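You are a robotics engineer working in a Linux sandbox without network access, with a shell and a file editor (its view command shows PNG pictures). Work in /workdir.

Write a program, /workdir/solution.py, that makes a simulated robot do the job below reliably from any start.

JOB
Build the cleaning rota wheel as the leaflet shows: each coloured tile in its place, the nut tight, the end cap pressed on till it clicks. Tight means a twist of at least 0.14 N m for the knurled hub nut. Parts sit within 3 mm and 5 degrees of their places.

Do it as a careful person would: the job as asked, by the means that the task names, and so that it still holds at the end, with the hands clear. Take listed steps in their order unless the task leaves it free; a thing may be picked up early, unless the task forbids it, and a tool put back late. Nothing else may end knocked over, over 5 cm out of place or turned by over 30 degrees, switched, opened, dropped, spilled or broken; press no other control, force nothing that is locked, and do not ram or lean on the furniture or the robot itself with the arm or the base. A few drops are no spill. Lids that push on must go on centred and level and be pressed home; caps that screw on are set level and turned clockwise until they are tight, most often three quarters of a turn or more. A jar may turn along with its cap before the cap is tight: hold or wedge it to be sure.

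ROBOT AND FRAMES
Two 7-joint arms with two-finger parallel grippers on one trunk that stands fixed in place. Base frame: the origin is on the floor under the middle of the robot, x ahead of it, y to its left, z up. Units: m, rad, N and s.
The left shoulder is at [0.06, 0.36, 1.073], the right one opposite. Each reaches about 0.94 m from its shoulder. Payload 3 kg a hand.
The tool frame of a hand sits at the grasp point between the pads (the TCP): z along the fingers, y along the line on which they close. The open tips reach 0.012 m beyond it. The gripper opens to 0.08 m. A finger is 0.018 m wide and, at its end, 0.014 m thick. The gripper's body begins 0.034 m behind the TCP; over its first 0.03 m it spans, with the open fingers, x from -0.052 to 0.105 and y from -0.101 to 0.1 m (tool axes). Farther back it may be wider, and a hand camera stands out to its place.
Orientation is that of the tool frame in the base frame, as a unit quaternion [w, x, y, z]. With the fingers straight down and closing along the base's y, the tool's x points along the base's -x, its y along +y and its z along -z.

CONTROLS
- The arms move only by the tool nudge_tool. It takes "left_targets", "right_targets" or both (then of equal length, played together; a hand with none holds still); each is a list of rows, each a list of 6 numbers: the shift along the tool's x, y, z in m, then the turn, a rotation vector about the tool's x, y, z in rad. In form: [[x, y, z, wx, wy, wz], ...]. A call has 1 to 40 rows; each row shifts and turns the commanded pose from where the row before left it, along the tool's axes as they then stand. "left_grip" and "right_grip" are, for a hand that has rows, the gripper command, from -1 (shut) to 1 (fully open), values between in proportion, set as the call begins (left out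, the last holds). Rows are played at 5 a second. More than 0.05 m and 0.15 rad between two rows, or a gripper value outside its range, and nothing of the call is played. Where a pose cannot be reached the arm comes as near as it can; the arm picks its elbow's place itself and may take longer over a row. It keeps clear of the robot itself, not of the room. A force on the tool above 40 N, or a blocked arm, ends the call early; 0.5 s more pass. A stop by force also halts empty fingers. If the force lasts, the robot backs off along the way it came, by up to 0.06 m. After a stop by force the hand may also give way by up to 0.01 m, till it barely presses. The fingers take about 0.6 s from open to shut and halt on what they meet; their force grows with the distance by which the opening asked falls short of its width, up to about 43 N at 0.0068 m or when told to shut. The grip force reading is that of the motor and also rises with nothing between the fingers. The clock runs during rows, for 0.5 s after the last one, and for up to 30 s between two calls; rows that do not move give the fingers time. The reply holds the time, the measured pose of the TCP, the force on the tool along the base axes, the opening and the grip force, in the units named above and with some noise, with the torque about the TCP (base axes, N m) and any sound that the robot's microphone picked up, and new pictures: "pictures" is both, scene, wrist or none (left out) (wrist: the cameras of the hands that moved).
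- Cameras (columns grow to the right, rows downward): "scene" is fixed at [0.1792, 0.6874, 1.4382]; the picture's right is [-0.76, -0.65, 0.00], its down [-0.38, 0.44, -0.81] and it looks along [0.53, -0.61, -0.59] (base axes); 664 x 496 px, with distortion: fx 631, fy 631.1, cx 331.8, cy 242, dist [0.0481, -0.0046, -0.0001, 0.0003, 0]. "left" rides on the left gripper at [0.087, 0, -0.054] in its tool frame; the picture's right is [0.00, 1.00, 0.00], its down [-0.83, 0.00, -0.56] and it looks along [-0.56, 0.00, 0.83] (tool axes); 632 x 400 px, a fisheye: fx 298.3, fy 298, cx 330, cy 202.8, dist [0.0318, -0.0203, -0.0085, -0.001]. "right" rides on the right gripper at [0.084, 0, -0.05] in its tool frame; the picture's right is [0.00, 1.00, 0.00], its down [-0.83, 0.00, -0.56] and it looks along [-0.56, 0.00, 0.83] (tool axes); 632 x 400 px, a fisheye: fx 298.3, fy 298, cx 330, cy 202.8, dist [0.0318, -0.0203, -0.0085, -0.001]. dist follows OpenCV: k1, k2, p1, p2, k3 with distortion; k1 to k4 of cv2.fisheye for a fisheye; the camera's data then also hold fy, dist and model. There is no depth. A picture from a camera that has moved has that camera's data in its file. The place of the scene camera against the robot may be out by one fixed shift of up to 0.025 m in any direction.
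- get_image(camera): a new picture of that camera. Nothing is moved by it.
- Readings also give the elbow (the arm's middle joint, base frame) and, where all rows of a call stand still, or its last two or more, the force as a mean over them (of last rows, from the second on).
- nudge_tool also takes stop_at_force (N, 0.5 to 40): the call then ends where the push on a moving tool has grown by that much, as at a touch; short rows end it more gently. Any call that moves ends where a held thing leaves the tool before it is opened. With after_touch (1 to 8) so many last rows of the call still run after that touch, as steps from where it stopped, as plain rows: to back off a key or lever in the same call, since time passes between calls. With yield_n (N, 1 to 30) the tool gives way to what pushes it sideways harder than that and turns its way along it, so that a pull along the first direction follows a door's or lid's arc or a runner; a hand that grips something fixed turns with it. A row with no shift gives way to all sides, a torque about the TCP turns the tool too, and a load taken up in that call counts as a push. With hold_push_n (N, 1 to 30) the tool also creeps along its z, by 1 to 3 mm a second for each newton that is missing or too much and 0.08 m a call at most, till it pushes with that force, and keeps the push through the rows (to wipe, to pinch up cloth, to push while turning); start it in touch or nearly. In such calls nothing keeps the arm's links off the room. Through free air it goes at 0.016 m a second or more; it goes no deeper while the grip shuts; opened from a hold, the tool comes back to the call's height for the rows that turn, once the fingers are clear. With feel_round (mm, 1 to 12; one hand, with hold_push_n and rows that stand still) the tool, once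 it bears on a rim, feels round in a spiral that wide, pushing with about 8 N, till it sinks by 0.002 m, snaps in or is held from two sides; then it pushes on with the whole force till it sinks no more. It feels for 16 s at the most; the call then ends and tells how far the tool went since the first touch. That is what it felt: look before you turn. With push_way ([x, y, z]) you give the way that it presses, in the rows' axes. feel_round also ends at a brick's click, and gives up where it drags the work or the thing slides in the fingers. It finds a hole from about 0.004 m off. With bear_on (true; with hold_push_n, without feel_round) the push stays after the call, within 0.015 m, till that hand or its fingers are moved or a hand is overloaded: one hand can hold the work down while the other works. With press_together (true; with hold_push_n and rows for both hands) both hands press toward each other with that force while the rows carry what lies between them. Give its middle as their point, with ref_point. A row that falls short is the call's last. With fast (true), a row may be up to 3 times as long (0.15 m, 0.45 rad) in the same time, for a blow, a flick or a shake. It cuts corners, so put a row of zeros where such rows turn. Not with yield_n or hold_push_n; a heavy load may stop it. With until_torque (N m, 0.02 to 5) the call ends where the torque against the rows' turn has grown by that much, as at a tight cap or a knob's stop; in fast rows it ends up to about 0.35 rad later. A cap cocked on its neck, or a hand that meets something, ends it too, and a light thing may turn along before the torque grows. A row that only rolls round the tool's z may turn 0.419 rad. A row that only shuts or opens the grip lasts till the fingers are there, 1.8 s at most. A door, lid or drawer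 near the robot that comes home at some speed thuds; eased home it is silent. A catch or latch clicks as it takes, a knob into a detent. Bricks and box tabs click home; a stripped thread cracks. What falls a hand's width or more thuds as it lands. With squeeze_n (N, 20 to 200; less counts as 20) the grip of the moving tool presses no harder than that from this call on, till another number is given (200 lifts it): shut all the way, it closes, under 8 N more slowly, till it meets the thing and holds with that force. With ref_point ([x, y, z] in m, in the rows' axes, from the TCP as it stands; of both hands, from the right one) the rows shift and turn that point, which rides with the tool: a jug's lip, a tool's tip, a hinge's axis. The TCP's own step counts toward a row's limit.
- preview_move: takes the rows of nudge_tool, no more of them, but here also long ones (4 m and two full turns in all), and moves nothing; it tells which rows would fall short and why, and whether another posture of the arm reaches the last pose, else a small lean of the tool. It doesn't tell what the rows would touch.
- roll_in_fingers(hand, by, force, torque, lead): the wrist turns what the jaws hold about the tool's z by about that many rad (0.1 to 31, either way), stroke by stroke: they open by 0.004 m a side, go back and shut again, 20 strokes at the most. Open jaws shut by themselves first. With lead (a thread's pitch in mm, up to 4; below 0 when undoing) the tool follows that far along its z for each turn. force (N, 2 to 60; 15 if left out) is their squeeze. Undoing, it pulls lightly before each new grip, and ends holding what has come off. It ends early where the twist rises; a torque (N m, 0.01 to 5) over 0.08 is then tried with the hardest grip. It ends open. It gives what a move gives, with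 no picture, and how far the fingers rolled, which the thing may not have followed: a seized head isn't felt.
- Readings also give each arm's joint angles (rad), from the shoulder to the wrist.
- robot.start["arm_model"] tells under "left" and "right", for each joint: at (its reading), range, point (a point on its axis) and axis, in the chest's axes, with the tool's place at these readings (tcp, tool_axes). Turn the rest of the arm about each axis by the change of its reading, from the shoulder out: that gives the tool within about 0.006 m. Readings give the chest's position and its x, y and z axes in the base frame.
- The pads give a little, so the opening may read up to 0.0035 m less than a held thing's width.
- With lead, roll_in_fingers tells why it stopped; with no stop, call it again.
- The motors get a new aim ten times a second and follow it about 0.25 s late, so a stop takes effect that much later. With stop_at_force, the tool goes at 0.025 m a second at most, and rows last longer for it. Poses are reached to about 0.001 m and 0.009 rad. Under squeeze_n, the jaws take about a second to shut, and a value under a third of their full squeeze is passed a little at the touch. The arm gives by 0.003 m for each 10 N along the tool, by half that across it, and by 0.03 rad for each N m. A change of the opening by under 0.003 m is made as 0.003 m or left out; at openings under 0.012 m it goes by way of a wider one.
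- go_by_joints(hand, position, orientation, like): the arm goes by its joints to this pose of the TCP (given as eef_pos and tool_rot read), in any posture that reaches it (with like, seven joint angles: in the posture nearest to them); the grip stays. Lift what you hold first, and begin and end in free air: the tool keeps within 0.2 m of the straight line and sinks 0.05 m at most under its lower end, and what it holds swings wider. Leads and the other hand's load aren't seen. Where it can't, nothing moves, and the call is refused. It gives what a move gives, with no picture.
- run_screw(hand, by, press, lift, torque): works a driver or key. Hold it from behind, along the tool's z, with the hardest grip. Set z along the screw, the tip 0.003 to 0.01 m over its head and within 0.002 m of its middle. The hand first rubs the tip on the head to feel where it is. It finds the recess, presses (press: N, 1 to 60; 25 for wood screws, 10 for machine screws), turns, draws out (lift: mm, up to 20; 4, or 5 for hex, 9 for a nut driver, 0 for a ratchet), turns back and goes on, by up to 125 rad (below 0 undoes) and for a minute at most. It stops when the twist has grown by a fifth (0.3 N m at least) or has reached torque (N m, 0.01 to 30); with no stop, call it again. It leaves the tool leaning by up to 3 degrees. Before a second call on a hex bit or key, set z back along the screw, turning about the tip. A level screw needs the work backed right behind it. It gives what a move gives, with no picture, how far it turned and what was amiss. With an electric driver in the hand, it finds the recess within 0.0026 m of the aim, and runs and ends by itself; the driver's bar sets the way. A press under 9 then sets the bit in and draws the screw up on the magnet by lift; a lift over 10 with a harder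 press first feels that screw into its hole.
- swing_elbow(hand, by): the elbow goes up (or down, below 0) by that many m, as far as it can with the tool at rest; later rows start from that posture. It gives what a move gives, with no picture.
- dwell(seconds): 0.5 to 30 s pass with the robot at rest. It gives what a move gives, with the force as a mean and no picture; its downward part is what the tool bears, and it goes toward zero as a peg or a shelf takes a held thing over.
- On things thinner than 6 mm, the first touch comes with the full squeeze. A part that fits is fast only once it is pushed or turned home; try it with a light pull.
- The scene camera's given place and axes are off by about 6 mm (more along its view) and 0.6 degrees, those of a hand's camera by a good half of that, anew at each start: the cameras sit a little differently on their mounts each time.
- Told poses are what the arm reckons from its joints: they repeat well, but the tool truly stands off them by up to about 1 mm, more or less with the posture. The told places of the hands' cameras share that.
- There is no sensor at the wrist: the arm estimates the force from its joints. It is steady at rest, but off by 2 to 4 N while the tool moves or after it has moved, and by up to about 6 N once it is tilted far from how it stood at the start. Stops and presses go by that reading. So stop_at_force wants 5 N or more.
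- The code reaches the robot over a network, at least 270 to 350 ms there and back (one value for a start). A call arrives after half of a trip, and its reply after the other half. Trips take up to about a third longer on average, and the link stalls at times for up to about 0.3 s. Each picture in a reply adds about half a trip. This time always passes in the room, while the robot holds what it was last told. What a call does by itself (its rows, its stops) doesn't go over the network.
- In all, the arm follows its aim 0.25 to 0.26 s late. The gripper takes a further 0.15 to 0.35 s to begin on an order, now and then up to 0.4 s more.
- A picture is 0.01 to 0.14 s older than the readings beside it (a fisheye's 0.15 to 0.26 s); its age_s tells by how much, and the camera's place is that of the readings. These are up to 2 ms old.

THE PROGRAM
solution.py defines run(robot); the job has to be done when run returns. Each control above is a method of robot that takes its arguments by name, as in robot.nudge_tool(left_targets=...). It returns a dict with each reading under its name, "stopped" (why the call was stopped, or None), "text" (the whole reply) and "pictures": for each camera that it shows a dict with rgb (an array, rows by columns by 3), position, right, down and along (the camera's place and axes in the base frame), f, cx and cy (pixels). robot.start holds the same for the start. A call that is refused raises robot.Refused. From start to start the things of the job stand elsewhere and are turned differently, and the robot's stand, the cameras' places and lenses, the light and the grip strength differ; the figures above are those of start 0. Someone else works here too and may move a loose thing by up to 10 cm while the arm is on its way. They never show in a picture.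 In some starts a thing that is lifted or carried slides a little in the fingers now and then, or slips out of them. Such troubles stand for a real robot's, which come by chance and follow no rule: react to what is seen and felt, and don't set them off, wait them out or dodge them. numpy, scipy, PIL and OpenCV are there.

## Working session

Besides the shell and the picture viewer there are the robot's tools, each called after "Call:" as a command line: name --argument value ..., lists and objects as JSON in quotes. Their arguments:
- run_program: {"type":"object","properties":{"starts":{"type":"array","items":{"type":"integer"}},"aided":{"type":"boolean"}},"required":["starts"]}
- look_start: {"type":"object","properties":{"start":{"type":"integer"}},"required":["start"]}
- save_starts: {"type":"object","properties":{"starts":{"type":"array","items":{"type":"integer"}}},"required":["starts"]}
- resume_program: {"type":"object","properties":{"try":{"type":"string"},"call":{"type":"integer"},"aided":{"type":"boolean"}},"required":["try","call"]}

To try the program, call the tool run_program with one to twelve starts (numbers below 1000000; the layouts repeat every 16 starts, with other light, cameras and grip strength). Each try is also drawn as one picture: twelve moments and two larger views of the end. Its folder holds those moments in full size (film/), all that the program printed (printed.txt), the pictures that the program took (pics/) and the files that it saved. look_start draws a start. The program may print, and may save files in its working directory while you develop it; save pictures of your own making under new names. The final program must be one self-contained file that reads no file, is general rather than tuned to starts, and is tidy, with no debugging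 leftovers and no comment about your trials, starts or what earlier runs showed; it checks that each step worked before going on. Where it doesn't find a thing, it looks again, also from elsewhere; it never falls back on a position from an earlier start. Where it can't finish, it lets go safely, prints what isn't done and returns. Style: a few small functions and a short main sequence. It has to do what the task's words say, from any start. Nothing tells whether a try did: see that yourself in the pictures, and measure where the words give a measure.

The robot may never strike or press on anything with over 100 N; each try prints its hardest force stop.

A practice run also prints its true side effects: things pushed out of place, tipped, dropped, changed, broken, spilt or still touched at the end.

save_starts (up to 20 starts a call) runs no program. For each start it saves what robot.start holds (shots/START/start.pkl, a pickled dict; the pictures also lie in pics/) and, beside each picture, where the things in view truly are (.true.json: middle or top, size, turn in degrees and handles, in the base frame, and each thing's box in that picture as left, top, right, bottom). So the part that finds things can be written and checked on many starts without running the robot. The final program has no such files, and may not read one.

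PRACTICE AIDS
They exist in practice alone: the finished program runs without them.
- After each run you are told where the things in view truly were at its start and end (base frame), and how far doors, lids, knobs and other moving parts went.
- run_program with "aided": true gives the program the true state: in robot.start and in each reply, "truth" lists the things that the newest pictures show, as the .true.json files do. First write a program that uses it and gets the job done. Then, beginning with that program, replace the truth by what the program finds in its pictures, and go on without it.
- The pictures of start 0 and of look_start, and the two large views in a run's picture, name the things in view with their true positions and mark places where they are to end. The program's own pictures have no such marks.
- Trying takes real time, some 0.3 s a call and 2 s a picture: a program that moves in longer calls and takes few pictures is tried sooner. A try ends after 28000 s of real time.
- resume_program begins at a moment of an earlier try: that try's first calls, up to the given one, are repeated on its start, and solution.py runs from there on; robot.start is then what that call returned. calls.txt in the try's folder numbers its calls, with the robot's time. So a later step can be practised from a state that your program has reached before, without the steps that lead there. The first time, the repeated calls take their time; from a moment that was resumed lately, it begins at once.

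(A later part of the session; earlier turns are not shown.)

```bash
cd /workdir; ls runs/025_start8; cut -c1-220 runs/025_start8/log.txt | tail -150
```

```text
calls.txt
film
film.png
fits
free0103.pkl
free0180.pkl
free0211.pkl
free0356.pkl
free0397.pkl
free0461.pkl
free0528.pkl
free0601.pkl
free0632.pkl
free0700.pkl
free0732.pkl
free0769.pkl
free0865.pkl
log.txt
pics
printed.txt
rough0165.pkl
rough0383.pkl
rough0446.pkl
rough0513.pkl
rough0586.pkl
rough0684.pkl
solution.py
state103.pkl
state116.pkl
state132.pkl
state180.pkl
state211.pkl
state227.pkl
state241.pkl
state258.pkl
state275.pkl
state286.pkl
state300.pkl
state315.pkl
state356.pkl
state397.pkl
state413.pkl
state461.pkl
state47.pkl
state479.pkl
state528.pkl
state553.pkl
state601.pkl
state632.pkl
state649.pkl
state65.pkl
state700.pkl
state732.pkl
state769.pkl
state794.pkl
state823.pkl
state865.pkl
state885.pkl
[794]   fit#3389 base share=1.00 at [670.41  50.31 740.11] h=-12.7 tilt=0.0 change [-0.27 -0.34  0.1 ] r[-0.   -0.02 -0.09]
[794]   fit#3390 hub nut share=0.83 at [670.16  50.66 819.03] h=-12.7 tilt=0.8 change [-0.29  0.31 -2.08] r[-0.6  -0.56  0.  ]
[794] in_place hub nut True [-0.29  0.31 -2.08] r[-0.6  -0.56  0.  ]
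[794] < mount checkpoint 794 cpu 0.7
[794] > tighten
[795]   . nudge l 2  t=1891.2 [0.6683, 0.0542, 0.9299] F [1.2, -1.0, -2.0] op 0.0406  
[796]   . go_by l 0  t=1895.2 [0.6706, 0.0501, 0.9304] F [0.9, -1.4, -1.2] op 0.0406 ('q', [0.443, 0.56, 0.03, 1.642, -0.021, 0.937, -0.773]) 
[797]   . nudge l 3  t=1896.7 [0.6701, 0.0504, 0.8655] F [-0.7, 0.5, 0.5] op 0.0406  
[798]   . nudge l 1 {'left_grip': 0.15} t=1898.1 [0.6701, 0.0505, 0.8655] F [0.3, 0.0, 0.2] op 0.0456  
[799]   fit#3391 base share=1.00 at [670.98  50.32 739.98] h=-12.8 tilt=0.1 change [ 0.55  0.14 -0.13] r[-0.12  0.07 -0.06]
[800]   . nudge l 7 {'stop_at_force': 9} t=1901.6 [0.6708, 0.0494, 0.8355] F [0.0, 0.1, -0.3] op 0.0456  
[801]   . nudge l 1 {'stop_at_force': 10} t=1902.7 [0.6709, 0.0509, 0.8354] F [0.1, 0.5, -0.8] op 0.0456  
[802]   . nudge l 1 {'stop_at_force': 10} t=1903.8 [0.6709, 0.0508, 0.8353] F [-0.6, 0.3, -0.6] op 0.0456  
[803]   . roll_ l 0 {'by': 15, 'force': 15, 'lead': 1.25, 'torque': 0.3} t=1957.8 [0.6706, 0.0503, 0.833] F [1.1, 0.0, -0.6] op 0.0484  fingers rolled: 14.992 | strokes: 6
[804]   . roll_ l 0 {'by': 15, 'force': 15, 'lead': 1.25, 'torque': 0.3} t=2020.8 [0.67, 0.0506, 0.8306] F [0.7, -0.8, -0.6] op 0.0484  fingers rolled: 14.992 | strokes: 6
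[805]   . roll_ l 0 {'by': 15, 'force': 15, 'lead': 1.25, 'torque': 0.3} t=2071.5 [0.6704, 0.0505, 0.8302] F [2.7, -1.1, -0.8] op 0.0488  fingers rolled: 9.268 | strokes: 5 | stopped: the twist at the wrist rose to the t
[806]   . roll_ l 0 {'by': 15, 'force': 15, 'lead': 1.25, 'torque': 0.3} t=2097.6 [0.6694, 0.0514, 0.8309] F [-0.9, -1.5, -0.7] op 0.0476  fingers rolled: 1.518 | strokes: 4 | stopped: the twist at the wrist rose to the 
[807]   . roll_ l 0 {'by': 15, 'force': 15, 'lead': 1.25, 'torque': 0.3} t=2126.2 [0.6705, 0.0518, 0.8316] F [0.4, -0.1, -2.6] op 0.0476  fingers rolled: 2.461 | strokes: 3 | stopped: the twist at the wrist rose to the t
[808]   . roll_ l 0 {'by': 15, 'force': 15, 'lead': 1.25, 'torque': 0.3} t=2172.1 [0.6707, 0.0505, 0.8319] F [-0.7, -0.8, -0.5] op 0.0476  fingers rolled: 3.491 | strokes: 6 | stopped: the twist at the wrist rose to the 
[809]   . roll_ l 0 {'by': 15, 'force': 15, 'lead': 1.25, 'torque': 0.3} t=2185.1 [0.6709, 0.0505, 0.8319] F [0.5, -0.3, 0.4] op 0.0476  fingers rolled: 0.017 | strokes: 2 | stopped: the twist at the wrist rose to the to
[810]   . nudge l 1 {'left_grip': 0.19} t=2186.2 [0.6709, 0.0504, 0.8319] F [0.7, -0.5, 0.4] op 0.0476  
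[811]   . nudge l 2  t=2187.4 [0.67, 0.0511, 0.8772] F [0.4, -0.5, -0.4] op 0.0476  
[812]   fit#3392 hub nut share=0.62 at [671.24  50.16 813.18] h=-12.8 tilt=0.1 change [ 0.22 -0.23 -2.3 ] r[0.07 0.09 0.01]
[812] < tighten <class 'numpy.bool'> cpu 0.8
[812] > slide_base
[813]   . nudge l 3  t=2190.2 [0.6705, 0.0506, 0.9289] F [-0.1, 1.5, -0.9] op 0.0476  
[814]   . go_by l 0  t=2192.5 [0.6707, 0.0501, 0.9302] F [0.7, 0.0, -0.3] op 0.0476 ('q', [0.452, 0.56, 0.021, 1.641, -0.014, 0.941, -0.777]) 
[815]   . nudge l 3  t=2194.1 [0.6714, 0.05, 0.8756] F [0.3, 0.4, 0.4] op 0.0476  
[816]   . nudge l 1 {'left_grip': 0.15} t=2195.4 [0.6714, 0.0501, 0.8754] F [0.5, 0.4, 0.4] op 0.0476  
[817]   fit#3393 base share=1.00 at [671.1   50.86 739.85] h=-13.7 tilt=0.2 change [ 0.    0.56 -0.13] r[-0.04  0.03 -0.9 ]
[818]   . nudge l 7 {'stop_at_force': 9} t=2198.8 [0.6712, 0.0508, 0.8449] F [-0.1, -0.1, -0.3] op 0.0476  
[819]   . nudge l 1 {'left_grip': -1.0} t=2200.7 [0.6708, 0.0505, 0.8449] F [-1.8, -0.3, -0.8] op 0.0074  
[820]   . nudge l 17 {'stop_at_force': 25} t=2205.1 [0.7548, 0.0555, 0.8436] F [-8.4, 1.3, -1.2] op 0.0074  
[821]   . nudge l 1 {'left_grip': -0.25} t=2207.4 [0.755, 0.0555, 0.8437] F [-1.9, 1.7, -1.1] op 0.0304  
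[822]   . nudge l 2  t=2208.7 [0.7555, 0.0549, 0.8745] F [1.2, -0.8, -2.2] op 0.0304  
[823]   fit#3394 base share=0.91 at [755.38  56.57 739.57] h=-18.1 tilt=0.1 change [ 0.31  1.18 -0.28] r[ 0.03 -0.02 -4.44]
[823] < slide_base checkpoint 823 cpu 0.2
[823] > press_cap
[823] > mount end cap
[823] > best_plan end cap
[823] < best_plan right take [ 0.7  -0.3   0.76] aim 75->66 lean 40->40 roll -0 back 0.004 open 0.034 lift 0.04 seating True goal [0.76 0.06] cost 0.4 q [ 0.07  0.49 -0.11  1.9   1.03  0.88  1.07] cpu 0.4
[824]   . nudge l 3  t=2211.8 [0.7554, 0.055, 0.9297] F [-0.9, -1.1, -2.6] op 0.0304  
[825]   . go_by l 0  t=2215.2 [0.4196, 0.5198, 1.0408] F [0.9, -0.1, -1.7] op 0.0304 ('q', [-0.38, -0.435, -0.037, 2.599, -0.014, 0.979, -0.407]) 
[826]   . go_by r 0  t=2217.9 [0.7043, -0.2972, 0.9298] F [-0.4, 0.5, 1.4] op 0.0406 ('q', [0.082, 0.445, -0.129, 1.902, 1.007, 0.913, 1.105]) 
[827]   . nudge r 5  t=2219.8 [0.7037, -0.2979, 0.8084] F [1.7, -1.1, 2.1] op 0.0406  
[828]   . nudge r 1 {'right_grip': -0.15} t=2221.2 [0.7038, -0.2986, 0.8072] F [1.2, 1.1, 2.7] op 0.0335  
[829]   fit#3395 end cap share=0.75 at [ 706.12 -291.56  739.91] h=0.0 tilt=0.0 change [ 1.01  1.85 -0.03] r[-0.01  0.01 -0.  ]
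[830]   . nudge r 2  t=2223.7 [0.7049, -0.2956, 0.7789] F [0.5, -2.0, 0.3] op 0.0335  
[831]   . nudge r 5 {'stop_at_force': 9} t=2225.6 [0.7051, -0.2965, 0.757] F [3.2, 1.3, 1.4] op 0.0335  
[832]   . nudge r 1 {'right_grip': -1.0} t=2227.1 [0.7051, -0.2963, 0.7571] F [0.9, -0.4, 1.4] op 0.0172  
[833]   . nudge r 13  t=2230.5 [0.7072, -0.0884, 0.7977] F [0.4, 1.1, 1.8] op 0.0172  
[833] === SLIP end cap 26 52
[834]   . nudge r 1 {'right_grip': -0.35} t=2232.1 [0.7069, -0.088, 0.7978] F [-0.2, 0.0, 2.4] op 0.0261  
[835]   . nudge r 2  t=2233.3 [0.7071, -0.0871, 0.8277] F [-0.3, 0.0, -0.6] op 0.0261  
[836]   . nudge r 1 {'right_grip': -1.0} t=2234.7 [0.7074, -0.0873, 0.8279] F [-0.4, 0.3, 0.2] op 0.0  
[837] === SLIPPED TO [([0.709, -0.084, 0.748], 0, -118.0)]
[837] > put_back
[838]   . nudge r 1 {'right_grip': -0.325} t=2237.4 [0.7074, -0.0873, 0.8279] F [-0.3, 0.3, 0.2] op 0.0269  
[839]   . nudge r 2  t=2238.7 [0.7069, -0.0873, 0.8726] F [0.8, 1.1, -0.2] op 0.0269  
[839] < put_back <class 'NoneType'> cpu 0.0
[839] PRINT the end cap slipped out on its way; looking again
[839] > survey end cap
[840]   . nudge r 3  t=2240.2 [0.7067, -0.0874, 0.9296] F [2.2, 0.0, -0.1] op 0.0269  
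[841]   . go_by r 0  t=2243.2 [0.4002, -0.3596, 1.0404] F [0.8, -0.2, 0.9] op 0.0269 ('q', [0.033, -0.628, -0.033, 2.747, -0.019, 1.019, 0.012]) 
[842]   . go_by l 0  t=2246.5 [0.7034, 0.0395, 1.0082] F [-0.5, -0.5, -2.7] op 0.0304 ('q', [0.415, 0.394, 0.052, 1.862, -0.728, 0.422, -2.08]) 
[843]   fit#3396 base share=1.00 at [754.89  56.51 738.93] h=-18.1 tilt=0.1 change [-0.45 -0.21 -0.64] r[0.03 0.01 0.03]
[843]   fit#3397 end cap share=0.53 at [708.52 -83.73 739.99] h=0.0 tilt=0.0 change [ 0.52  2.27 -0.01] r[-0. -0.  0.]
[844]   . go_by l 0  t=2251.7 [0.4198, 0.5201, 1.04] F [0.4, 0.4, -1.1] op 0.0304 ('q', [-0.375, -0.438, -0.042, 2.604, -0.019, 0.969, -0.398]) 
[845]   . go_by r 0  t=2256.3 [0.7033, -0.2, 1.0079] F [-0.6, -0.2, 0.2] op 0.0269 ('q', [0.412, 0.246, -0.202, 2.14, -0.466, 0.183, -2.478]) 
[846]   fit#3398 end cap share=0.78 at [709.06 -83.36 739.98] h=0.0 tilt=0.0 change [ 1.06 -1.36 -0.02] r[ 0.01 -0.    0.  ]
[846] > examine end cap
[847]   . go_by r 0  t=2262.7 [0.647, -0.0831, 0.9309] F [0.7, 0.6, 1.0] op 0.0269 ('q', [0.361, 0.457, 0.087, 1.81, -0.049, 0.874, 0.471]) 
[848]   . nudge r 1  t=2263.8 [0.6463, -0.0835, 0.9155] F [0.3, 0.9, 0.4] op 0.0269  
[850]   . nudge r 1  t=2266.1 [0.6459, -0.0836, 0.9292] F [0.9, 0.1, 0.6] op 0.0269  
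[851]   . go_by r 0  t=2269.0 [0.7085, -0.0204, 0.93] F [2.1, -0.1, -0.2] op 0.0269 ('q', [0.826, 0.778, -0.478, 1.36, 0.375, 1.093, 1.866]) 
[852]   . nudge r 1  t=2270.1 [0.7092, -0.0213, 0.9167] F [0.2, -0.9, 2.8] op 0.0269  
[854]   . nudge r 1  t=2272.4 [0.7091, -0.0216, 0.9292] F [-0.9, 0.6, 1.2] op 0.0269  
[855]   . go_by r 0  t=2274.5 [0.7091, -0.1164, 0.9299] F [0.6, 2.2, 0.3] op 0.0269 ('q', [0.18, 0.55, 0.105, 1.721, 0.625, 0.829, 1.414]) 
[856]   . nudge r 3  t=2275.9 [0.7093, -0.1159, 0.8795] F [2.6, -1.6, 2.3] op 0.0269  
[858]   . nudge r 3  t=2278.6 [0.709, -0.1167, 0.9305] F [0.5, 0.9, -0.3] op 0.0269  
[859]   . go_by r 0  t=2285.5 [0.6572, -0.1044, 0.9301] F [0.2, 0.8, -0.3] op 0.0269 ('q', [0.452, 0.396, -0.113, 2.248, -0.347, -0.209, -2.819]) 
[860]   . nudge r 3  t=2287.0 [0.6587, -0.1061, 0.8733] F [1.9, -0.5, -1.2] op 0.0269  
[862]   . nudge r 3  t=2289.7 [0.6588, -0.1058, 0.93] F [0.6, -0.6, -0.3] op 0.0269  
[863]   . go_by r 0  t=2292.9 [0.7093, -0.1453, 0.9301] F [1.1, 0.6, 2.4] op 0.0269 ('q', [0.253, 0.559, 0.077, 1.646, -0.049, 0.939, -1.222]) 
[864]   . nudge r 1  t=2293.9 [0.7087, -0.1456, 0.9158] F [0.1, -0.3, 1.1] op 0.0269  
[865] > free_pose end cap
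[865] < free_pose middle [708.5  -83.7  750.96] tilt 14 toward 23 h -1 TRUE [([0.709, -0.084, 0.748], 0, -118.0)] match 0.83 views 5 cpu 1.7
[865]   fit#3399 end cap share=1.00 at [711.13 -83.18 736.89] h=-0.0 tilt=0.9 change [ 2.07  0.18 -3.09] r[ 0.48 -0.73 -0.  ]
[865]   fit#3400 end cap share=0.87 at [708.79 -86.94 735.09] h=0.0 tilt=2.3 change [-0.28 -3.58 -4.89] r[-1.45 -1.82 -0.  ]
[865]   fit#3401 end cap share=1.00 at [708.62 -83.47 741.5 ] h=-0.0 tilt=0.4 change [-0.45 -0.11  1.52] r[-0.35  0.21 -0.  ]
[865]   fit#3402 end cap share=1.00 at [709.11 -83.21 739.74] h=-0.0 tilt=2.7 change [ 0.05  0.15 -0.24] r[ 2.25 -1.53 -0.  ]
[865]   fit#3403 end cap share=1.00 at [708.65 -80.54 736.31] h=0.0 tilt=0.8 change [-0.42  2.82 -3.66] r[0.69 0.48 0.  ]
[865]   fit#3404 end cap share=1.00 at [710.4  -83.19 738.02] h=-0.7 tilt=1.1 change [ 1.9   0.53 -5.19] r[ 0.51 -1.03 -0.  ]
[865]   fit#3405 end cap share=0.86 at [708.85 -85.32 737.29] h=-0.7 tilt=2.5 change [ 0.37 -1.62 -5.92] r[-1.48 -1.97 -0.04]
[865]   fit#3406 end cap share=1.00 at [708.59 -83.41 742.33] h=-0.7 tilt=0.5 change [ 0.09  0.29 -0.88] r[-0.28  0.41 -0.  ]
[865]   fit#3407 end cap share=1.00 at [708.99 -83.2  741.15] h=-0.7 tilt=3.2 change [ 0.49  0.5  -2.06] r[ 2.62 -1.77  0.01]
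[865]   fit#3408 end cap share=1.00 at [708.66 -81.22 737.39] h=-0.7 tilt=1.1 change [ 0.13  2.48 -5.81] r[1.06 0.45 0.  ]
[865]   fit#3409 end cap share=1.00 at [710.59 -83.59 735.59] h=-0.5 tilt=11.8 change [ 5.53  1.59 -6.65] r[ 3.09 -1.61  0.02]
[865]   fit#3410 end cap share=0.67 at [706.34 -86.74 736.99] h=-0.4 tilt=12.6 change [ 1.1  -1.63 -6.57] r[-1.09 -2.53 -0.04]
[865]   fit#3411 end cap share=0.97 at [707.66 -84.53 740.08] h=0.2 tilt=6.6 change [ 1.66  0.25 -3.06] r[ 1.36 -8.12  0.13]
[865]   fit#3412 end cap share=0.69 at [708.27 -83.77 734.42] h=-0.3 tilt=7.1 change [ 3.53  1.55 -8.34] r[ 4.05 -6.28 -0.03]
[865]   fit#3413 end cap share=0.92 at [707.8  -80.51 735.01] h=-0.0 tilt=9.7 change [ 2.9   4.74 -7.55] r[-0.52 -5.67  0.02]
[865] < examine middle [708.71 -83.4  747.75] tilt 1 toward -147 h -0 TRUE [([0.709, -0.084, 0.748], 0, -118.0)] cpu 2.2
[865] < survey {'blue': [802.0, -21.0], 'yellow': [721.0, -9.0], 'red': [690.0, 67.0], 'purple': [741.0, 131.0], 'green': [822.0, 120.0], 'orange': [752.0, 34.0], 'spacer': [671.0, 51.0], 'wheel': [673.0, 51.0], 'disc': 
[865] > press_cap
[865] > mount end cap
[865] > best_plan end cap
[865] < best_plan right take [ 0.71 -0.09  0.76] aim 75->66 lean 35->35 roll 0 back 0.004 open 0.034 lift 0.04 seating True goal [0.76 0.06] cost 2.1 q [ 0.46  0.57 -0.14  1.79  1.02  0.68  1.4 ] cpu 0.7
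[866]   . nudge r 1  t=2298.9 [0.7088, -0.1467, 0.9299] F [1.0, -0.6, 1.4] op 0.0269  
[867]   . go_by r 0  t=2303.5 [0.7079, -0.0878, 0.9307] F [0.2, -0.6, 0.2] op 0.0269 ('q', [0.435, 0.524, -0.115, 1.794, 0.955, 0.686, 1.457]) 
[868]   . nudge r 5  t=2305.5 [0.7079, -0.0863, 0.806] F [1.3, 0.1, 0.8] op 0.0269  
[869]   . nudge r 1 {'right_grip': -0.15} t=2307.0 [0.7077, -0.0861, 0.8061] F [1.3, 0.1, 0.9] op 0.0339  
[870]   fit#3414 end cap share=0.58 at [709.1  -83.74 739.99] h=-0.0 tilt=0.9 change [ 0.29 -0.41 -0.01] r[-0. -0.  0.]
[871]   . nudge r 2  t=2309.4 [0.709, -0.0876, 0.7797] F [1.4, 0.5, 1.4] op 0.0339  
[872]   . nudge r 5 {'stop_at_force': 9} t=2311.3 [0.7075, -0.0876, 0.756] F [0.5, 0.9, 1.8] op 0.0339  
[873]   . nudge r 1 {'right_grip': -1.0} t=2312.8 [0.7075, -0.0876, 0.7565] F [-0.6, 0.0, 1.3] op 0.0172  
[874]   . nudge r 13  t=2316.2 [0.7523, 0.0531, 0.8702] F [2.0, -0.6, 0.8] op 0.0172  
[874] > insert
[875]   fit#3415 end cap share=0.82 at [755.12  56.59 853.37] h=-9.3 tilt=0.4 change [ 0.12 -0.41 -0.3 ] r[-0.17  0.31 -0.19] held [-6.6   0.22 15.92]
[875]   fit#3416 base share=0.96 at [753.99  56.99 740.34] h=-17.9 tilt=0.1 change [-1.01  0.17  1.4 ] r[-0.01  0.03  0.18]
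[876]   . nudge r 1 {'stop_at_force': 10} t=2318.6 [0.753, 0.0534, 0.8613] F [-0.5, -0.6, -1.1] op 0.0172  
[877]   . nudge r 1 {'stop_at_force': 10} t=2319.7 [0.7525, 0.0545, 0.8613] F [0.5, -0.5, 0.0] op 0.0172  
[878]   . nudge r 1 {'stop_at_force': 10} t=2320.8 [0.7516, 0.0532, 0.8602] F [1.9, -0.6, 0.7] op 0.0172  
[879]   . nudge r 1 {'stop_at_force': 10} t=2321.9 [0.7532, 0.054, 0.8617] F [0.3, 1.0, 1.4] op 0.0172  
[880]   . nudge r 1 {'stop_at_force': 10} t=2322.9 [0.7522, 0.0534, 0.8612] F [0.7, 0.3, 1.5] op 0.0172  
[881]   . nudge r 5 {'stop_at_force': 6} t=2324.8 [0.7524, 0.054, 0.852] F [1.4, 1.9, -0.1] op 0.0172  
[881] < insert <class 'numpy.ndarray'> cpu 0.1
[882]   . nudge r 1 {'stop_at_force': 8} t=2325.8 [0.7528, 0.0539, 0.8509] F [2.0, 2.1, 0.5] op 0.0172  
[883]   . nudge r 1 {'right_grip': -0.325} t=2327.1 [0.7528, 0.0539, 0.851] F [2.1, 2.8, 0.6] op 0.0273  
[884]   . nudge r 2  t=2328.3 [0.7522, 0.0544, 0.895] F [1.4, -0.8, -1.9] op 0.0273  
[885]   fit#3417 base share=1.00 at [753.98  56.73 740.24] h=-17.9 tilt=0.2 change [ 0.07 -0.25 -0.09] r[-0.01  0.05  0.03]
[885]   fit#3418 end cap share=0.94 at [753.88  56.64 834.91] h=-17.9 tilt=1.3 change [-0.29 -0.31  1.67] r[-1.04  0.54 -0.01]
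[885] in_place end cap True [-0.29 -0.31  1.67] r[-1.04  0.54 -0.01]
[885] < mount checkpoint 885 cpu 0.8
[886]   . nudge r 2  t=2330.8 [0.7522, 0.054, 0.9298] F [0.6, -0.8, -1.2] op 0.0273  
[887]   . go_by r 0  t=2334.4 [0.3997, -0.36, 1.0395] F [1.4, 1.3, 1.4] op 0.0273 ('q', [0.028, -0.628, -0.028, 2.749, -0.017, 1.018, 0.012]) 
[888]   . go_by l 0  t=2337.9 [0.7541, 0.0564, 0.9299] F [1.2, 0.1, -0.5] op 0.0304 ('q', [0.394, 0.817, 0.028, 1.203, -0.024, 1.119, -0.771]) 
[889]   . nudge l 2  t=2339.2 [0.7536, 0.0568, 0.8926] F [0.6, 0.1, -1.0] op 0.0304  
[890]   . nudge l 1 {'left_grip': 0.15} t=2340.6 [0.7536, 0.0568, 0.8924] F [0.6, 0.2, -1.5] op 0.0464  
[891]   fit#3419 base share=0.98 at [755.49  56.58 739.64] h=-18.2 tilt=0.2 change [ 1.48  0.32 -0.6 ] r[-0.03 -0.03 -0.27]
[892]   . nudge l 1 {'left_grip': -1.0} t=2344.1 [0.7536, 0.0568, 0.8924] F [0.3, 0.0, -1.3] op 0.0  
[893]   . nudge l 2 {'stop_at_force': 10} t=2345.7 [0.7561, 0.0566, 0.8741] F [-0.1, -1.3, -0.1] op 0.0  
[894]   . nudge l 1 {'stop_at_force': 10} t=2346.8 [0.755, 0.0572, 0.8738] F [-0.2, -0.3, 0.1] op 0.0  
[895]   . nudge l 1 {'stop_at_force': 10} t=2347.9 [0.7556, 0.0561, 0.8739] F [0.8, 0.1, -0.3] op 0.0  
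[896]   . nudge l 13 {'stop_at_force': 15} t=2350.4 [0.756, 0.0564, 0.8616] F [0.5, 0.1, 0.7] op 0.0  heard: snap | stopped in row 8 (left hand): the force on the tool changed by as much as was asked; the commanded pose 
[897]   . nudge l 3  t=2351.8 [0.7553, 0.057, 0.8739] F [-0.4, -0.7, -2.7] op 0.0  
[897] < press_cap True cpu 1.0
[898]   . nudge l 3  t=2353.3 [0.7546, 0.0565, 0.9295] F [0.7, -0.4, -1.3] op 0.0  
[899]   . go_by l 0  t=2356.7 [0.4201, 0.5194, 1.0396] F [0.2, 0.4, -0.3] op 0.0 ('q', [-0.374, -0.435, -0.04, 2.602, -0.024, 0.972, -0.398]) 
[899] END cpu 252.405185188
```

```bash
cd /workdir; grep -v "fit#\|  \. " runs/025_start8/log.txt | cut -c1-260 | grep -n -i "week\|disc" | grep -v "< survey" | head -50; echo; grep "week disc" runs/025_start8/log.txt | grep "fit#" | tail -12 | cut -c1-220; cat runs/025_start8/printed.txt | tail -40
```

```text
161:[479] > mount week disc
162:[479] > best_plan week disc
164:[489] === SLIP week disc 52 55
168:[495] PRINT the week disc slipped out on its way; looking again
169:[495] > survey week disc
170:[513] > rough_pose week disc
172:[513] > examine week disc
173:[528] > free_pose week disc
177:[528] > mount week disc
178:[528] > best_plan week disc
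182:[553] in_place week disc True [ 0.46 -0.33 -0.57] r[ 0.43 -0.14  0.  ]

[528]   fit#2184 week disc share=0.96 at [632.3  -12.1  773.24] h=-1.0 tilt=3.9 change [-0.33  1.43 -1.31] r[ 3.11 -2.37  0.02]
[528]   fit#2185 week disc share=0.96 at [632.33 -10.58 774.67] h=-1.2 tilt=8.8 change [-0.33  2.95  0.13] r[ 8.14 -3.22 -0.  ]
[528]   fit#2186 week disc share=0.88 at [631.96 -12.04 773.76] h=-1.0 tilt=4.1 change [-0.67  1.49 -0.79] r[ 3.52 -2.08 -0.01]
[528]   fit#2187 week disc share=0.65 at [633.22  -9.47 775.06] h=-1.4 tilt=17.5 change [ 0.2   0.91 -0.79] r[-11.94  -1.23  -0.05]
[528]   fit#2188 week disc share=0.69 at [632.41  -9.38 778.25] h=-1.1 tilt=18.8 change [-0.41  2.54  2.01] r[-10.45  -0.57   0.03]
[528]   fit#2189 week disc share=0.77 at [632.28  -9.39 777.71] h=-1.2 tilt=20.1 change [-0.58  2.27  1.54] r[-9.13 -0.68 -0.01]
[528]   fit#2190 week disc share=0.67 at [632.45  -4.32 770.55] h=-0.9 tilt=24.2 change [-0.94  3.27 -7.16] r[-4.91 -0.11  0.05]
[528]   fit#2191 week disc share=0.75 at [631.91  -9.37 778.57] h=-1.3 tilt=18.8 change [-0.89  2.71  2.31] r[-10.6   -0.98  -0.02]
[533]   fit#2192 week disc share=0.71 at [632.48 -13.03 776.01] h=-0.0 tilt=4.0 change [ 0.36 -1.15 -0.59] r[ 0.01 -0.    0.01]
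[538]   fit#2193 week disc share=0.64 at [671.36  52.87 852.93] h=-12.1 tilt=4.6 change [-0.97  1.08 -0.28] r[ 0.33 -0.55  0.45] held [-5.99 -0.29 17.38]
[544]   fit#2195 week disc share=0.64 at [672.23  51.05 853.54] h=-12.8 tilt=0.3 change [-0.95  0.74 -0.12] r[ 0.75 -0.44  0.51] held [-6.13 -0.45 17.07]
[553]   fit#2198 week disc share=1.00 at [672.03  50.8  790.87] h=-12.5 tilt=0.3 change [ 0.46 -0.33 -0.57] r[ 0.43 -0.14  0.  ]
the yellow tile slipped out on its way; looking again
the red tile slipped out on its way; looking again
the spacer bush slipped out on its way; looking again
the fingers missed the spacer bush; looking again
the room number wheel slipped out on its way; looking again
the week disc slipped out on its way; looking again
the brass collar slipped out on its way; looking again
the hub nut slipped out on its way; looking again
the hub nut slipped out on its way; looking again
the end cap slipped out on its way; looking again
```

View /workdir/runs/025_start8/film.png

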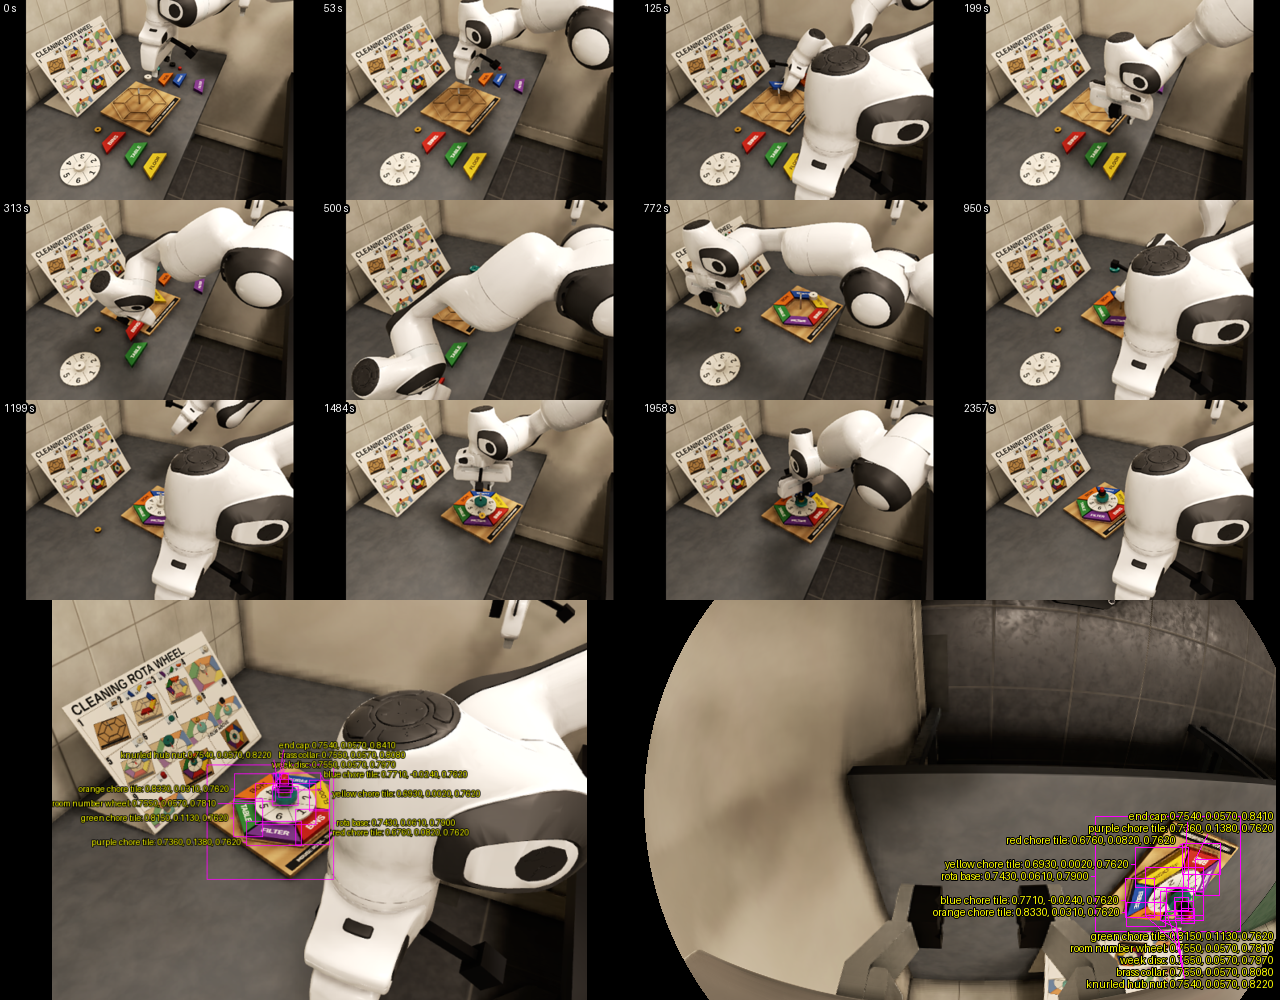

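```bash
cd /workdir; grep -v "fit#\|  \. " runs/025_start8/log.txt | cut -c1-300 | sed -n 160,184p; cat dev/fv.py; python3 dev/fv.py 025:8 2192 2198
```

```text
[479] < mount checkpoint 479 cpu 3.4
[479] > mount week disc
[479] > best_plan week disc
[479] < best_plan right take [ 0.83 -0.24  0.76] aim 81->62 lean 40->40 roll -0 back 0.004 open 0.071 lift 0.04 seating True goal [0.67 0.05] cost 0.7 q [ 0.09  0.88 -0.1   1.25  0.9   1.08  1.29] cpu 0.2
[489] === SLIP week disc 52 55
[493] === SLIPPED TO [([0.632, -0.012, 0.781], 169, 54.0)]
[493] > put_back
[495] < put_back <class 'NoneType'> cpu 0.0
[495] PRINT the week disc slipped out on its way; looking again
[495] > survey week disc
[513] > rough_pose week disc
[513] < rough_pose middle [630. -12. 779.] tilt 0 toward 0 h 0 TRUE [([0.632, -0.012, 0.781], 169, 54.0)] cpu 15.2
[513] > examine week disc
[528] > free_pose week disc
[528] < free_pose middle [632.61 -13.53 780.55] tilt 29 toward -97 h -1 TRUE [([0.632, -0.012, 0.781], 169, 54.0)] match 0.89 views 5 cpu 1.6
[528] < examine middle [631.85 -12.25 782.63] tilt 4 toward -126 h -0 TRUE [([0.632, -0.012, 0.781], 169, 54.0)] cpu 2.2
[528] < survey {'blue': [802.0, -21.0], 'yellow': [721.0, -9.0], 'red': [690.0, 67.0], 'purple': [741.0, 131.0], 'green': [822.0, 120.0], 'orange': [752.0, 34.0], 'spacer': [671.0, 51.0], 'wheel': [673.0, 51.0], 'disc': [632.0, -12.0], 'collar': [858.0, 255.0], 'nut': [755.0, -313.0], 'cap': [705.0,
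[528] > mount week disc
[528] > best_plan week disc
[528] < best_plan right take [ 0.63 -0.02  0.79] aim 120->107 lean 40->40 roll 0 back 0.004 open 0.071 lift 0.04 seating True goal [0.67 0.05] cost 0.2 q [0.22 0.59 0.2  1.64 0.65 1.13 1.09] cpu 0.3
[537] > insert
[548] < insert <class 'numpy.ndarray'> cpu 0.1
[553] in_place week disc True [ 0.46 -0.33 -0.57] r[ 0.43 -0.14  0.  ]
[553] < mount checkpoint 553 cpu 0.6
[553] > mount brass collar
"""python3 dev/fv.py run fitno [fitno...] : refit with current code and draw"""
import sys,pickle,json,time,types,glob
exec(open('/workdir/dev/main.py').read())
np.set_printoptions(precision=2,suppress=True,linewidth=200)
PARTS={p.name:p for p in [make_base(),*make_kit().values()]}
def rundir(r): return glob.glob(f"/workdir/runs/{int(str(r).split(chr(58))[0]):03d}_start"+(str(r).split(chr(58))[1] if chr(58) in str(r) else "*"))[0]
def loadview(r,name):
    v=pickle.load(open(f'{rundir(r)}/fits/{name}.pkl','rb'))
    view=View(v['picture'],types.SimpleNamespace(pose=v['tool'],opening=v['opening'],mount_error=v['err'])); view.truth=v['truth']
    return view
def load(r,n):
    f=pickle.load(open(f'{rundir(r)}/fits/f{int(n):04d}.pkl','rb'))
    return f,loadview(r,f['view'])
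def draw(view,part,poses,solids=(),S=2):
    im=cv2.resize(view.rgb.clip(0,255).astype(np.uint8),None,fx=S,fy=S,interpolation=cv2.INTER_CUBIC)
    for pose,c in zip(poses,[(0,255,255),(255,0,255),(0,255,0)]):
        P=moved(pose,part.edges[:,:3]); ok=view.shows(P,solids)
        for p in view.pixels(P[ok]): cv2.circle(im,(int(round((p[0]+.5)*S-.5)),int(round((p[1]+.5)*S-.5))),1,c,-1)
    return im
if __name__=='__main__':
    ims=[]
    for n in sys.argv[2:]:
        f,view=load(sys.argv[1],n); part=PARTS[f['name']]
        pose,share=fit(view,part,f['start'],f['spread'],f['solids'],f['about'],f['search'])
        print(n,f['name'],'was %.2f now %.2f'%(f['share'],share),pose[:3,3]*1e3,'tilt %.1f'%(tilt(pose)/DEG))
        ims.append(draw(view,part,[f['start'],pose],f['solids'],2 if len(sys.argv)<5 else 1))
    if len(ims)>2:
        ims+= [ims[0]*0]*(len(ims)%2); ims=[np.hstack(ims[i:i+2]) for i in range(0,len(ims),2)]
    cv2.imwrite('/tmp/v.png',np.vstack(ims)[...,::-1])
2192 week disc was 0.71 now 0.71 [632.48 -13.03 776.01] tilt 4.0
2198 week disc was 1.00 now 1.00 [672.03  50.8  790.87] tilt 0.3
```

```bash
cd /workdir; for d in runs/0*; do [ -f $d/log.txt ] || continue; s=$(grep -c "=== SLIP " $d/log.txt); n=$(grep -c "PRINT.*slipped\|PRINT.*slid in" $d/log.txt); m=$(grep -c "PRINT.*not where it was" $d/log.txt); p=$(grep -c "> insert" $d/log.txt); e=$(grep "END" $d/log.txt | cut -c1-24); echo "$d hookslips=$s slips=$n moved=$m inserts=$p $e"; done
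```

```text
runs/007_start0 hookslips=0 slips=0 moved=0 inserts=0 
runs/008_start4 hookslips=0 slips=0 moved=0 inserts=0 
runs/009_start4 hookslips=0 slips=0 moved=0 inserts=0 
runs/010_start4 hookslips=0 slips=0 moved=0 inserts=0 
runs/011_start4 hookslips=0 slips=0 moved=0 inserts=0 
runs/012_start4 hookslips=0 slips=0 moved=0 inserts=0 
runs/013_start4 hookslips=0 slips=0 moved=0 inserts=0 
runs/014_start1 hookslips=0 slips=2 moved=1 inserts=19 [693] END cpu 115.721691
runs/014_start2 hookslips=0 slips=0 moved=1 inserts=7 [328] END cpu 221.046941
runs/014_start5 hookslips=0 slips=0 moved=1 inserts=12 [386] END cpu 83.8484790
runs/015_start2 hookslips=0 slips=0 moved=0 inserts=0 [43] END cpu 1.100216788
runs/016_start3 hookslips=0 slips=0 moved=1 inserts=12 [380] END cpu 62.9745503
runs/016_start6 hookslips=0 slips=1 moved=0 inserts=0 [100] END cpu 143.628419
runs/016_start7 hookslips=0 slips=1 moved=7 inserts=12 [462] END cpu 340.062019
runs/016_start8 hookslips=0 slips=0 moved=1 inserts=12 [365] END cpu 52.8919348
runs/017_start6 hookslips=0 slips=0 moved=0 inserts=1 [114] END cpu 54.0964094
runs/018_start7 hookslips=0 slips=0 moved=0 inserts=1 [67] END cpu 127.1745970
runs/019_start7 hookslips=0 slips=0 moved=2 inserts=0 [403] END cpu 117.907345
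runs/020_start10 hookslips=0 slips=0 moved=1 inserts=12 [367] END cpu 25.2745693
runs/020_start11 hookslips=0 slips=0 moved=0 inserts=12 [351] END cpu 27.8597047
runs/020_start12 hookslips=0 slips=1 moved=1 inserts=12 [430] END cpu 32.9905089
runs/020_start13 hookslips=0 slips=0 moved=1 inserts=12 [408] END cpu 42.5460839
runs/020_start14 hookslips=0 slips=0 moved=0 inserts=12 [355] END cpu 25.4999895
runs/020_start9 hookslips=0 slips=0 moved=1 inserts=12 [367] END cpu 29.9324522
runs/021_start0 hookslips=0 slips=0 moved=0 inserts=0 [151] END cpu 36.9136554
runs/021_start15 hookslips=0 slips=0 moved=2 inserts=12 [544] END cpu 54.4884690
runs/022_start17 hookslips=0 slips=0 moved=1 inserts=12 [378] END cpu 40.9623584
runs/022_start18 hookslips=0 slips=0 moved=0 inserts=12 [345] END cpu 25.6118915
runs/022_start19 hookslips=0 slips=0 moved=1 inserts=12 [372] END cpu 37.7764589
runs/022_start20 hookslips=0 slips=0 moved=2 inserts=14 [425] END cpu 37.2729524
runs/022_start21 hookslips=0 slips=1 moved=1 inserts=12 [431] END cpu 47.9503500
runs/022_start22 hookslips=0 slips=1 moved=0 inserts=13 [417] END cpu 34.8120126
runs/023_start1 hookslips=1 slips=1 moved=0 inserts=0 [270] END cpu 108.006588
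runs/023_start2 hookslips=4 slips=5 moved=0 inserts=6 [864] END cpu 200.188680
runs/023_start3 hookslips=6 slips=6 moved=1 inserts=9 [845] END cpu 186.872106
runs/023_start4 hookslips=4 slips=4 moved=0 inserts=4 [533] END cpu 121.797524
runs/024_start1 hookslips=0 slips=1 moved=0 inserts=1 [156] END cpu 111.149291
runs/025_start5 hookslips=5 slips=7 moved=0 inserts=7 [745] END cpu 366.260287
runs/025_start6 hookslips=8 slips=9 moved=3 inserts=11 [943] END cpu 261.214885
runs/025_start7 hookslips=10 slips=14 moved=0 inserts=11 [1232] END cpu 474.51649
runs/025_start8 hookslips=7 slips=9 moved=0 inserts=12 [899] END cpu 252.405185
```

```bash
cd /workdir; grep -h "SLIP" runs/02[345]*/log.txt | cut -c1-140 | paste - - | awk '{$1="";print}' | sed 's/=== //g' | cut -c1-160
```

```text
 SLIP blue tile 20 42 [59] SLIPPED TO [([0.659, -0.102, 0.748], 0, -19.0)]
 SLIP yellow tile 47 65 [89] SLIPPED TO [([0.564, 0.079, 0.763], 10, -40.0)]
 SLIP green tile 23 42 [271] SLIPPED TO [([0.669, 0.21, 0.748], 0, 178.0)]
 SLIP orange tile 17 31 [477] SLIPPED TO [([0.735, -0.138, 0.76], 12, 83.0)]
 SLIP spacer bush 30 57 [565] SLIPPED TO [([0.668, -0.066, 0.779], 0, -112.0)]
 SLIP yellow tile 50 65 [115] SLIPPED TO [([0.569, 0.026, 0.761], 13, -34.0)]
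 SLIP red tile 18 40 [197] SLIPPED TO [([0.683, 0.207, 0.766], 2, -87.0)]
 SLIP spacer bush 52 62 [348] SLIPPED TO [([0.6, 0.054, 0.779], 0, -106.0)]
 SLIP room number wheel 50 65 [418] SLIPPED TO [([0.586, 0.128, 0.778], 13, -86.0)]
 SLIP week disc 31 53 [513] SLIPPED TO [([0.669, -0.1, 0.754], 18, -83.0)]
 SLIP brass collar 35 52 [603] SLIPPED TO [([0.604, 0.172, 0.759], 180, -148.0)]
 SLIP yellow tile 50 63 [95] SLIPPED TO [([0.604, 0.036, 0.761], 13, -31.0)]
 SLIP red tile 21 39 [179] SLIPPED TO [([0.692, 0.202, 0.759], 11, -98.0)]
 SLIP purple tile 22 42 [278] SLIPPED TO [([0.594, 0.002, 0.759], 11, -162.0)]
 SLIP green tile 25 45 [364] SLIPPED TO [([0.7, 0.213, 0.748], 0, -174.0)]
 SLIP blue tile 35 41 [77] SLIPPED TO [([0.797, -0.057, 0.767], 0, 34.0)]
 SLIP red tile 21 33 [173] SLIPPED TO [([0.705, 0.155, 0.763], 7, -97.0)]
 SLIP orange tile 24 32 [417] SLIPPED TO [([0.758, -0.003, 0.778], 0, 96.0)]
 SLIP spacer bush 28 51 [483] SLIPPED TO [([0.651, -0.066, 0.772], 35, -60.0)]
 SLIP room number wheel 55 73 [587] SLIPPED TO [([0.211, 0.118, 0.055], 16, -170.0)]
 SLIP yellow tile 42 61 [92] SLIPPED TO [([0.69, 0.409, 0.748], 0, -10.0)]
 SLIP orange tile 18 31 [317] SLIPPED TO [([0.755, -0.075, 0.761], 13, 87.0)]
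 SLIP spacer bush 34 59 [411] SLIPPED TO [([0.611, -0.019, 0.779], 0, -95.0)]
 SLIP room number wheel 65 71 [479] SLIPPED TO [([0.588, 0.045, 0.779], 0, -82.0)]
 SLIP week disc 33 49 [545] SLIPPED TO [([0.812, -0.183, 0.746], 0, -101.0)]
 SLIP brass collar 48 50 [604] SLIPPED TO [([0.673, 0.052, 0.808], 0, -86.0)]
 SLIP hub nut 47 69 [647] SLIPPED TO [([0.559, 0.044, 0.769], 54, -35.0)]
 SLIP end cap 28 44 [777] SLIPPED TO [([0.73, -0.091, 0.749], 89, -151.0)]
 SLIP red tile 33 42 [147] SLIPPED TO [([0.63, 0.115, 0.766], 5, -82.0)]
 SLIP purple tile 40 42 [269] SLIPPED TO [([0.67, 0.107, 0.765], 7, -144.0)]
 SLIP green tile 19 38 [366] SLIPPED TO [([0.67, 0.205, 0.748], 0, -166.0)]
 SLIP orange tile 38 39 [576] SLIPPED TO [([0.804, 0.054, 0.762], 0, 98.0)]
 SLIP spacer bush 26 47 [626] SLIPPED TO [([0.677, -0.063, 0.772], 39, -94.0)]
 SLIP room number wheel 42 72 [728] SLIPPED TO [([0.669, 0.114, 0.779], 0, -138.0)]
 SLIP week disc 22 48 [794] SLIPPED TO [([0.742, -0.107, 0.755], 21, -87.0)]
 SLIP brass collar 24 41 [885] SLIPPED TO [([0.651, 0.161, 0.759], 180, 140.0)]
 SLIP hub nut 32 54 [1069] SLIPPED TO [([0.683, -0.068, 0.766], 34, -90.0)]
 SLIP end cap 35 52 [1179] SLIPPED TO [([0.597, -0.259, 0.748], 0, -89.0)]
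 SLIP red tile 17 31 [145] SLIPPED TO [([0.719, 0.198, 0.761], 14, -100.0)]
 SLIP spacer bush 39 48 [328] SLIPPED TO [([0.643, -0.024, 0.779], 0, -105.0)]
 SLIP room number wheel 48 58 [427] SLIPPED TO [([0.669, 0.126, 0.78], 1, -101.0)]
 SLIP week disc 52 55 [493] SLIPPED TO [([0.632, -0.012, 0.781], 169, 54.0)]
 SLIP brass collar 44 53 [567] SLIPPED TO [([0.638, 0.113, 0.78], 26, -113.0)]
 SLIP hub nut 46 67 [663] SLIPPED TO [([0.546, 0.055, 0.77], 90, -102.0)]
 SLIP end cap 26 52 [837] SLIPPED TO [([0.709, -0.084, 0.748], 0, -118.0)]
```

```bash
cd /workdir; cat dev/t_plan.py; cat dev/t_print.py; cat dev/t_sim.py
```

```text
import sys,pickle,json,time,types
exec(open('dev/main.py').read())
np.set_printoptions(precision=2,suppress=True,linewidth=200)
NAME=dict(room='wheel',week='disc',brass='collar',knurled='nut',end='cap',rota='base')
def world(i):
    st=pickle.load(open(f'shots/{i}/start.pkl','rb'))
    T={NAME.get(t['name'].split()[0],t['name'].split()[0]):t for t in json.load(open(f'shots/{i}/pics/000_scene.true.json'))['things']}
    b=Bench(types.SimpleNamespace(start=st))
    b.base.pose=frame((*T['base']['centre'][:2],TABLE),(0,0,(T['base']['yaw']+90)*DEG))@frame((0.012,0,0))
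    b.stand=b.base.pose[:2,3].copy()
    for k,p in b.kit.items(): p.pose=frame((*T[k]['centre'][:2],TABLE),(0,0,(T[k]['yaw']+(-90 if p.is_tile else 90))*DEG))
    b.leaflet.pose=next(guesses(View(st['pictures']['left'],b.arms[0]),b.leaflet,[]),None)
    return b
if __name__=='__main__':
  for i in map(int,sys.argv[1:]):
    b=world(i); line=f'{i}: '; t0=time.time()
    for k,p in b.kit.items():
        if k=='orange' and b.base.pose[0,3]>0.68: b.base.pose[0,3]=0.67
        if k=='cap': b.base.pose[0,3]=b.stand[0]
        line+=f'\n   {k}:' if k in('purple','spacer','collar') else f' | {k}:'
        for n in range(3):
            pl=best_plan(b,p)
            line+=('NONE' if pl is None else f" {pl.arm.side[0]} {wrapped(pl.take[3])/DEG:.0f}>{(wrapped(pl.take[3])+pl.put[3]-pl.take[3])/DEG:.0f} l{pl.take[4]/DEG:.0f} o{(pl.opening-p.width)*1e3:.0f} h{pl.lift*1e3:.0f} c{pl.cost:.1f}")
            if pl is None or pl.seating: break
            p.pose=pl.goal; line+=f' @{pl.goal[:2,3]}'
        p.done=True
    print(line,'%.0fs'%(time.time()-t0),flush=True)
import sys; sys.argv=sys.argv[:1]; __name__='x'
exec(open('/workdir/dev/fv.py').read())
ims=[]
for name,key,mod in (('week disc','week',90),('room number wheel','room',60)):
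  out=[]
  for d in sorted(glob.glob('/workdir/runs/0[12][0146]_*')):
    r=d.split('/')[-1][:3]+':'+d.split('start')[-1]
    for fn in sorted(glob.glob(d+'/fits/f*.pkl')):
        f=pickle.load(open(fn,'rb'))
        if f['name']!=name or f['share']<0.93 or f['about'] is not None: continue
        view=loadview(r,f['view'])
        t=[t for t in view.truth or [] if key in t['name']]
        if not t: continue
        dist=np.linalg.norm(view.camera[:3,3]-f['pose'][:3,3])
        if dist>0.25: continue
        p=by_print(view,PARTS[name],f['pose'])
        e=(heading(p)/DEG-t[0]['yaw']-90+mod/2)%mod-mod/2
        out.append((round(float(f['pose'][2,3]),2),round(float(e),1)))
        if key=='week' and len(ims)<6:
            g=np.dstack([*np.mgrid[-.03:.03:200j,-.03:.03:200j],np.full((200,200),PARTS[name].face)])
            P=frame(f['pose'][:3,3],(0,0,(t[0]['yaw']+90)*DEG))
            im=view.colours(view.pixels(moved(P,g))).clip(0,255).astype(np.uint8).copy()
            cv2.line(im,(100,0),(100,199),(255,0,0),1); cv2.line(im,(0,100),(199,100),(255,0,0),1)
            ims.append(cv2.resize(im[::-1,::-1],None,fx=2,fy=2))
  print(name,sorted(out))
cv2.imwrite('/tmp/v.png',np.vstack([np.hstack(ims[:3]),np.hstack(ims[3:6])])[...,::-1])
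"""offline: random landings / moved parts, then the real decision logic with the motions mocked"""
import sys; sys.path.insert(0,'/workdir/dev')
import t_plan; from t_plan import *
from t_drop import rest
G=t_plan.__dict__; steps=[]
def m_carry(b,plan):
    p=plan.part; steps.append(('seat' if plan.seating else 'aside')+f':{p.name.split()[0]}({plan.cost:.0f})'); b.handled=p
    p.pose=b.place(p) if plan.seating else plan.goal; p.stopovers+=[p.pose]*(not plan.seating)
def m_slide(b,goal):
    over=[(arm,[np.r_[b.base.pose[:2,3],TABLE+POST+.004,arm.bearing(b.base.pose[:3,3])+aim*DEG,lean*DEG,0]]) for arm in b.arms for lean in (0,35) for aim in ((-15,15) if lean else (135,180,225))]
    approach(b,over); steps.append('slide'); sh=np.r_[goal-b.base.pose[:2,3],0]
    for p in b.loose():
        if p.pose[2,3]>TABLE+0.012: p.pose=frame(sh)@p.pose
    b.base.pose[:2,3]=goal
_drag=drag
def m_drag(b,p,shift):
    _drag(b,p,shift); steps.append(f'drag{(shift[:2]*1e3).round()}')
    q=rest(b,p,p.pose[:2,3]+shift[:2],heading(p.pose)); p.pose=q if q is not None else p.pose
G.update(carry=m_carry,slide_base=m_slide,drag=m_drag,survey=lambda *a:None,print=lambda *a:steps.append('!'+a[0][:34]))
Arm.travel=lambda s,*a:True; Arm.grip=Arm.move=lambda *a,**k:None; Arm.park=lambda s:None
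import builtins; print=builtins.print
def case(seed):
    rng=np.random.default_rng(seed); steps.clear()
    i=rng.integers(16); b=world(i); names=list(b.kit); k=rng.choice(names)
    for m in names[:names.index(k)]: b.kit[m].done=True
    if names.index(k)>5 and k!='cap' and b.base.pose[0,3]>0.70: b.base.pose[:2,3]=NEAR
    p=b.kit[k]
    if rng.random()<0.25:
        for _ in range(50):
            pose=frame((*(p.pose[:2,3]+rng.uniform(0.03,0.1)*toward(rng.uniform(0,7))[:2]),TABLE),(0,0,heading(p.pose)+rng.uniform(-.5,.5)))
            if distance(placed(pose,[prism(p.outline,-1,0.06)]),b.obstacles(p)).min()>0.002 and pose[0,3]-p.radius>0.5: break
        else: return None
        kind='moved'
    else:
        pl=best_plan(b,p)
        if pl and not pl.seating and rng.random()<0.6: p.pose=pl.goal; pl=best_plan(b,p)
        if pl is None: return None
        way=filled_in(pl.route()); w=way[rng.integers(len(way))]
        held=between(tool_pose(pl.take),pl.start); at=tool_pose(w)@held
        pose=rest(b,p,at[:2,3]+rng.normal(0,0.012 if p.is_tile else 0.025,2),heading(at)+rng.normal(0,0.2)); kind='drop'
        if pose is None or tilt(pose)>65*DEG: return None
    p.pose=pose
    return b,p,f'{seed} L{i} {k} {kind} at {(between(b.base.pose,pose)[:3,3]*1e3).round()} tilt {tilt(pose)/DEG:.0f}'
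if __name__=='__main__':
  seeds=range(int(sys.argv[1]),int(sys.argv[2])) if len(sys.argv)==3 else map(int,sys.argv[2:])
  for seed in seeds:
    t=time.time(); c=case(seed)
    if c is None: continue
    b,p,text=c
    try: persist(b,mount,p); res='ok'
    except Trouble as e: res='FAIL '+str(e)
    print(text,res,' '.join(steps[:9]),len(steps),f'{time.time()-t:.0f}s',flush=True)
```

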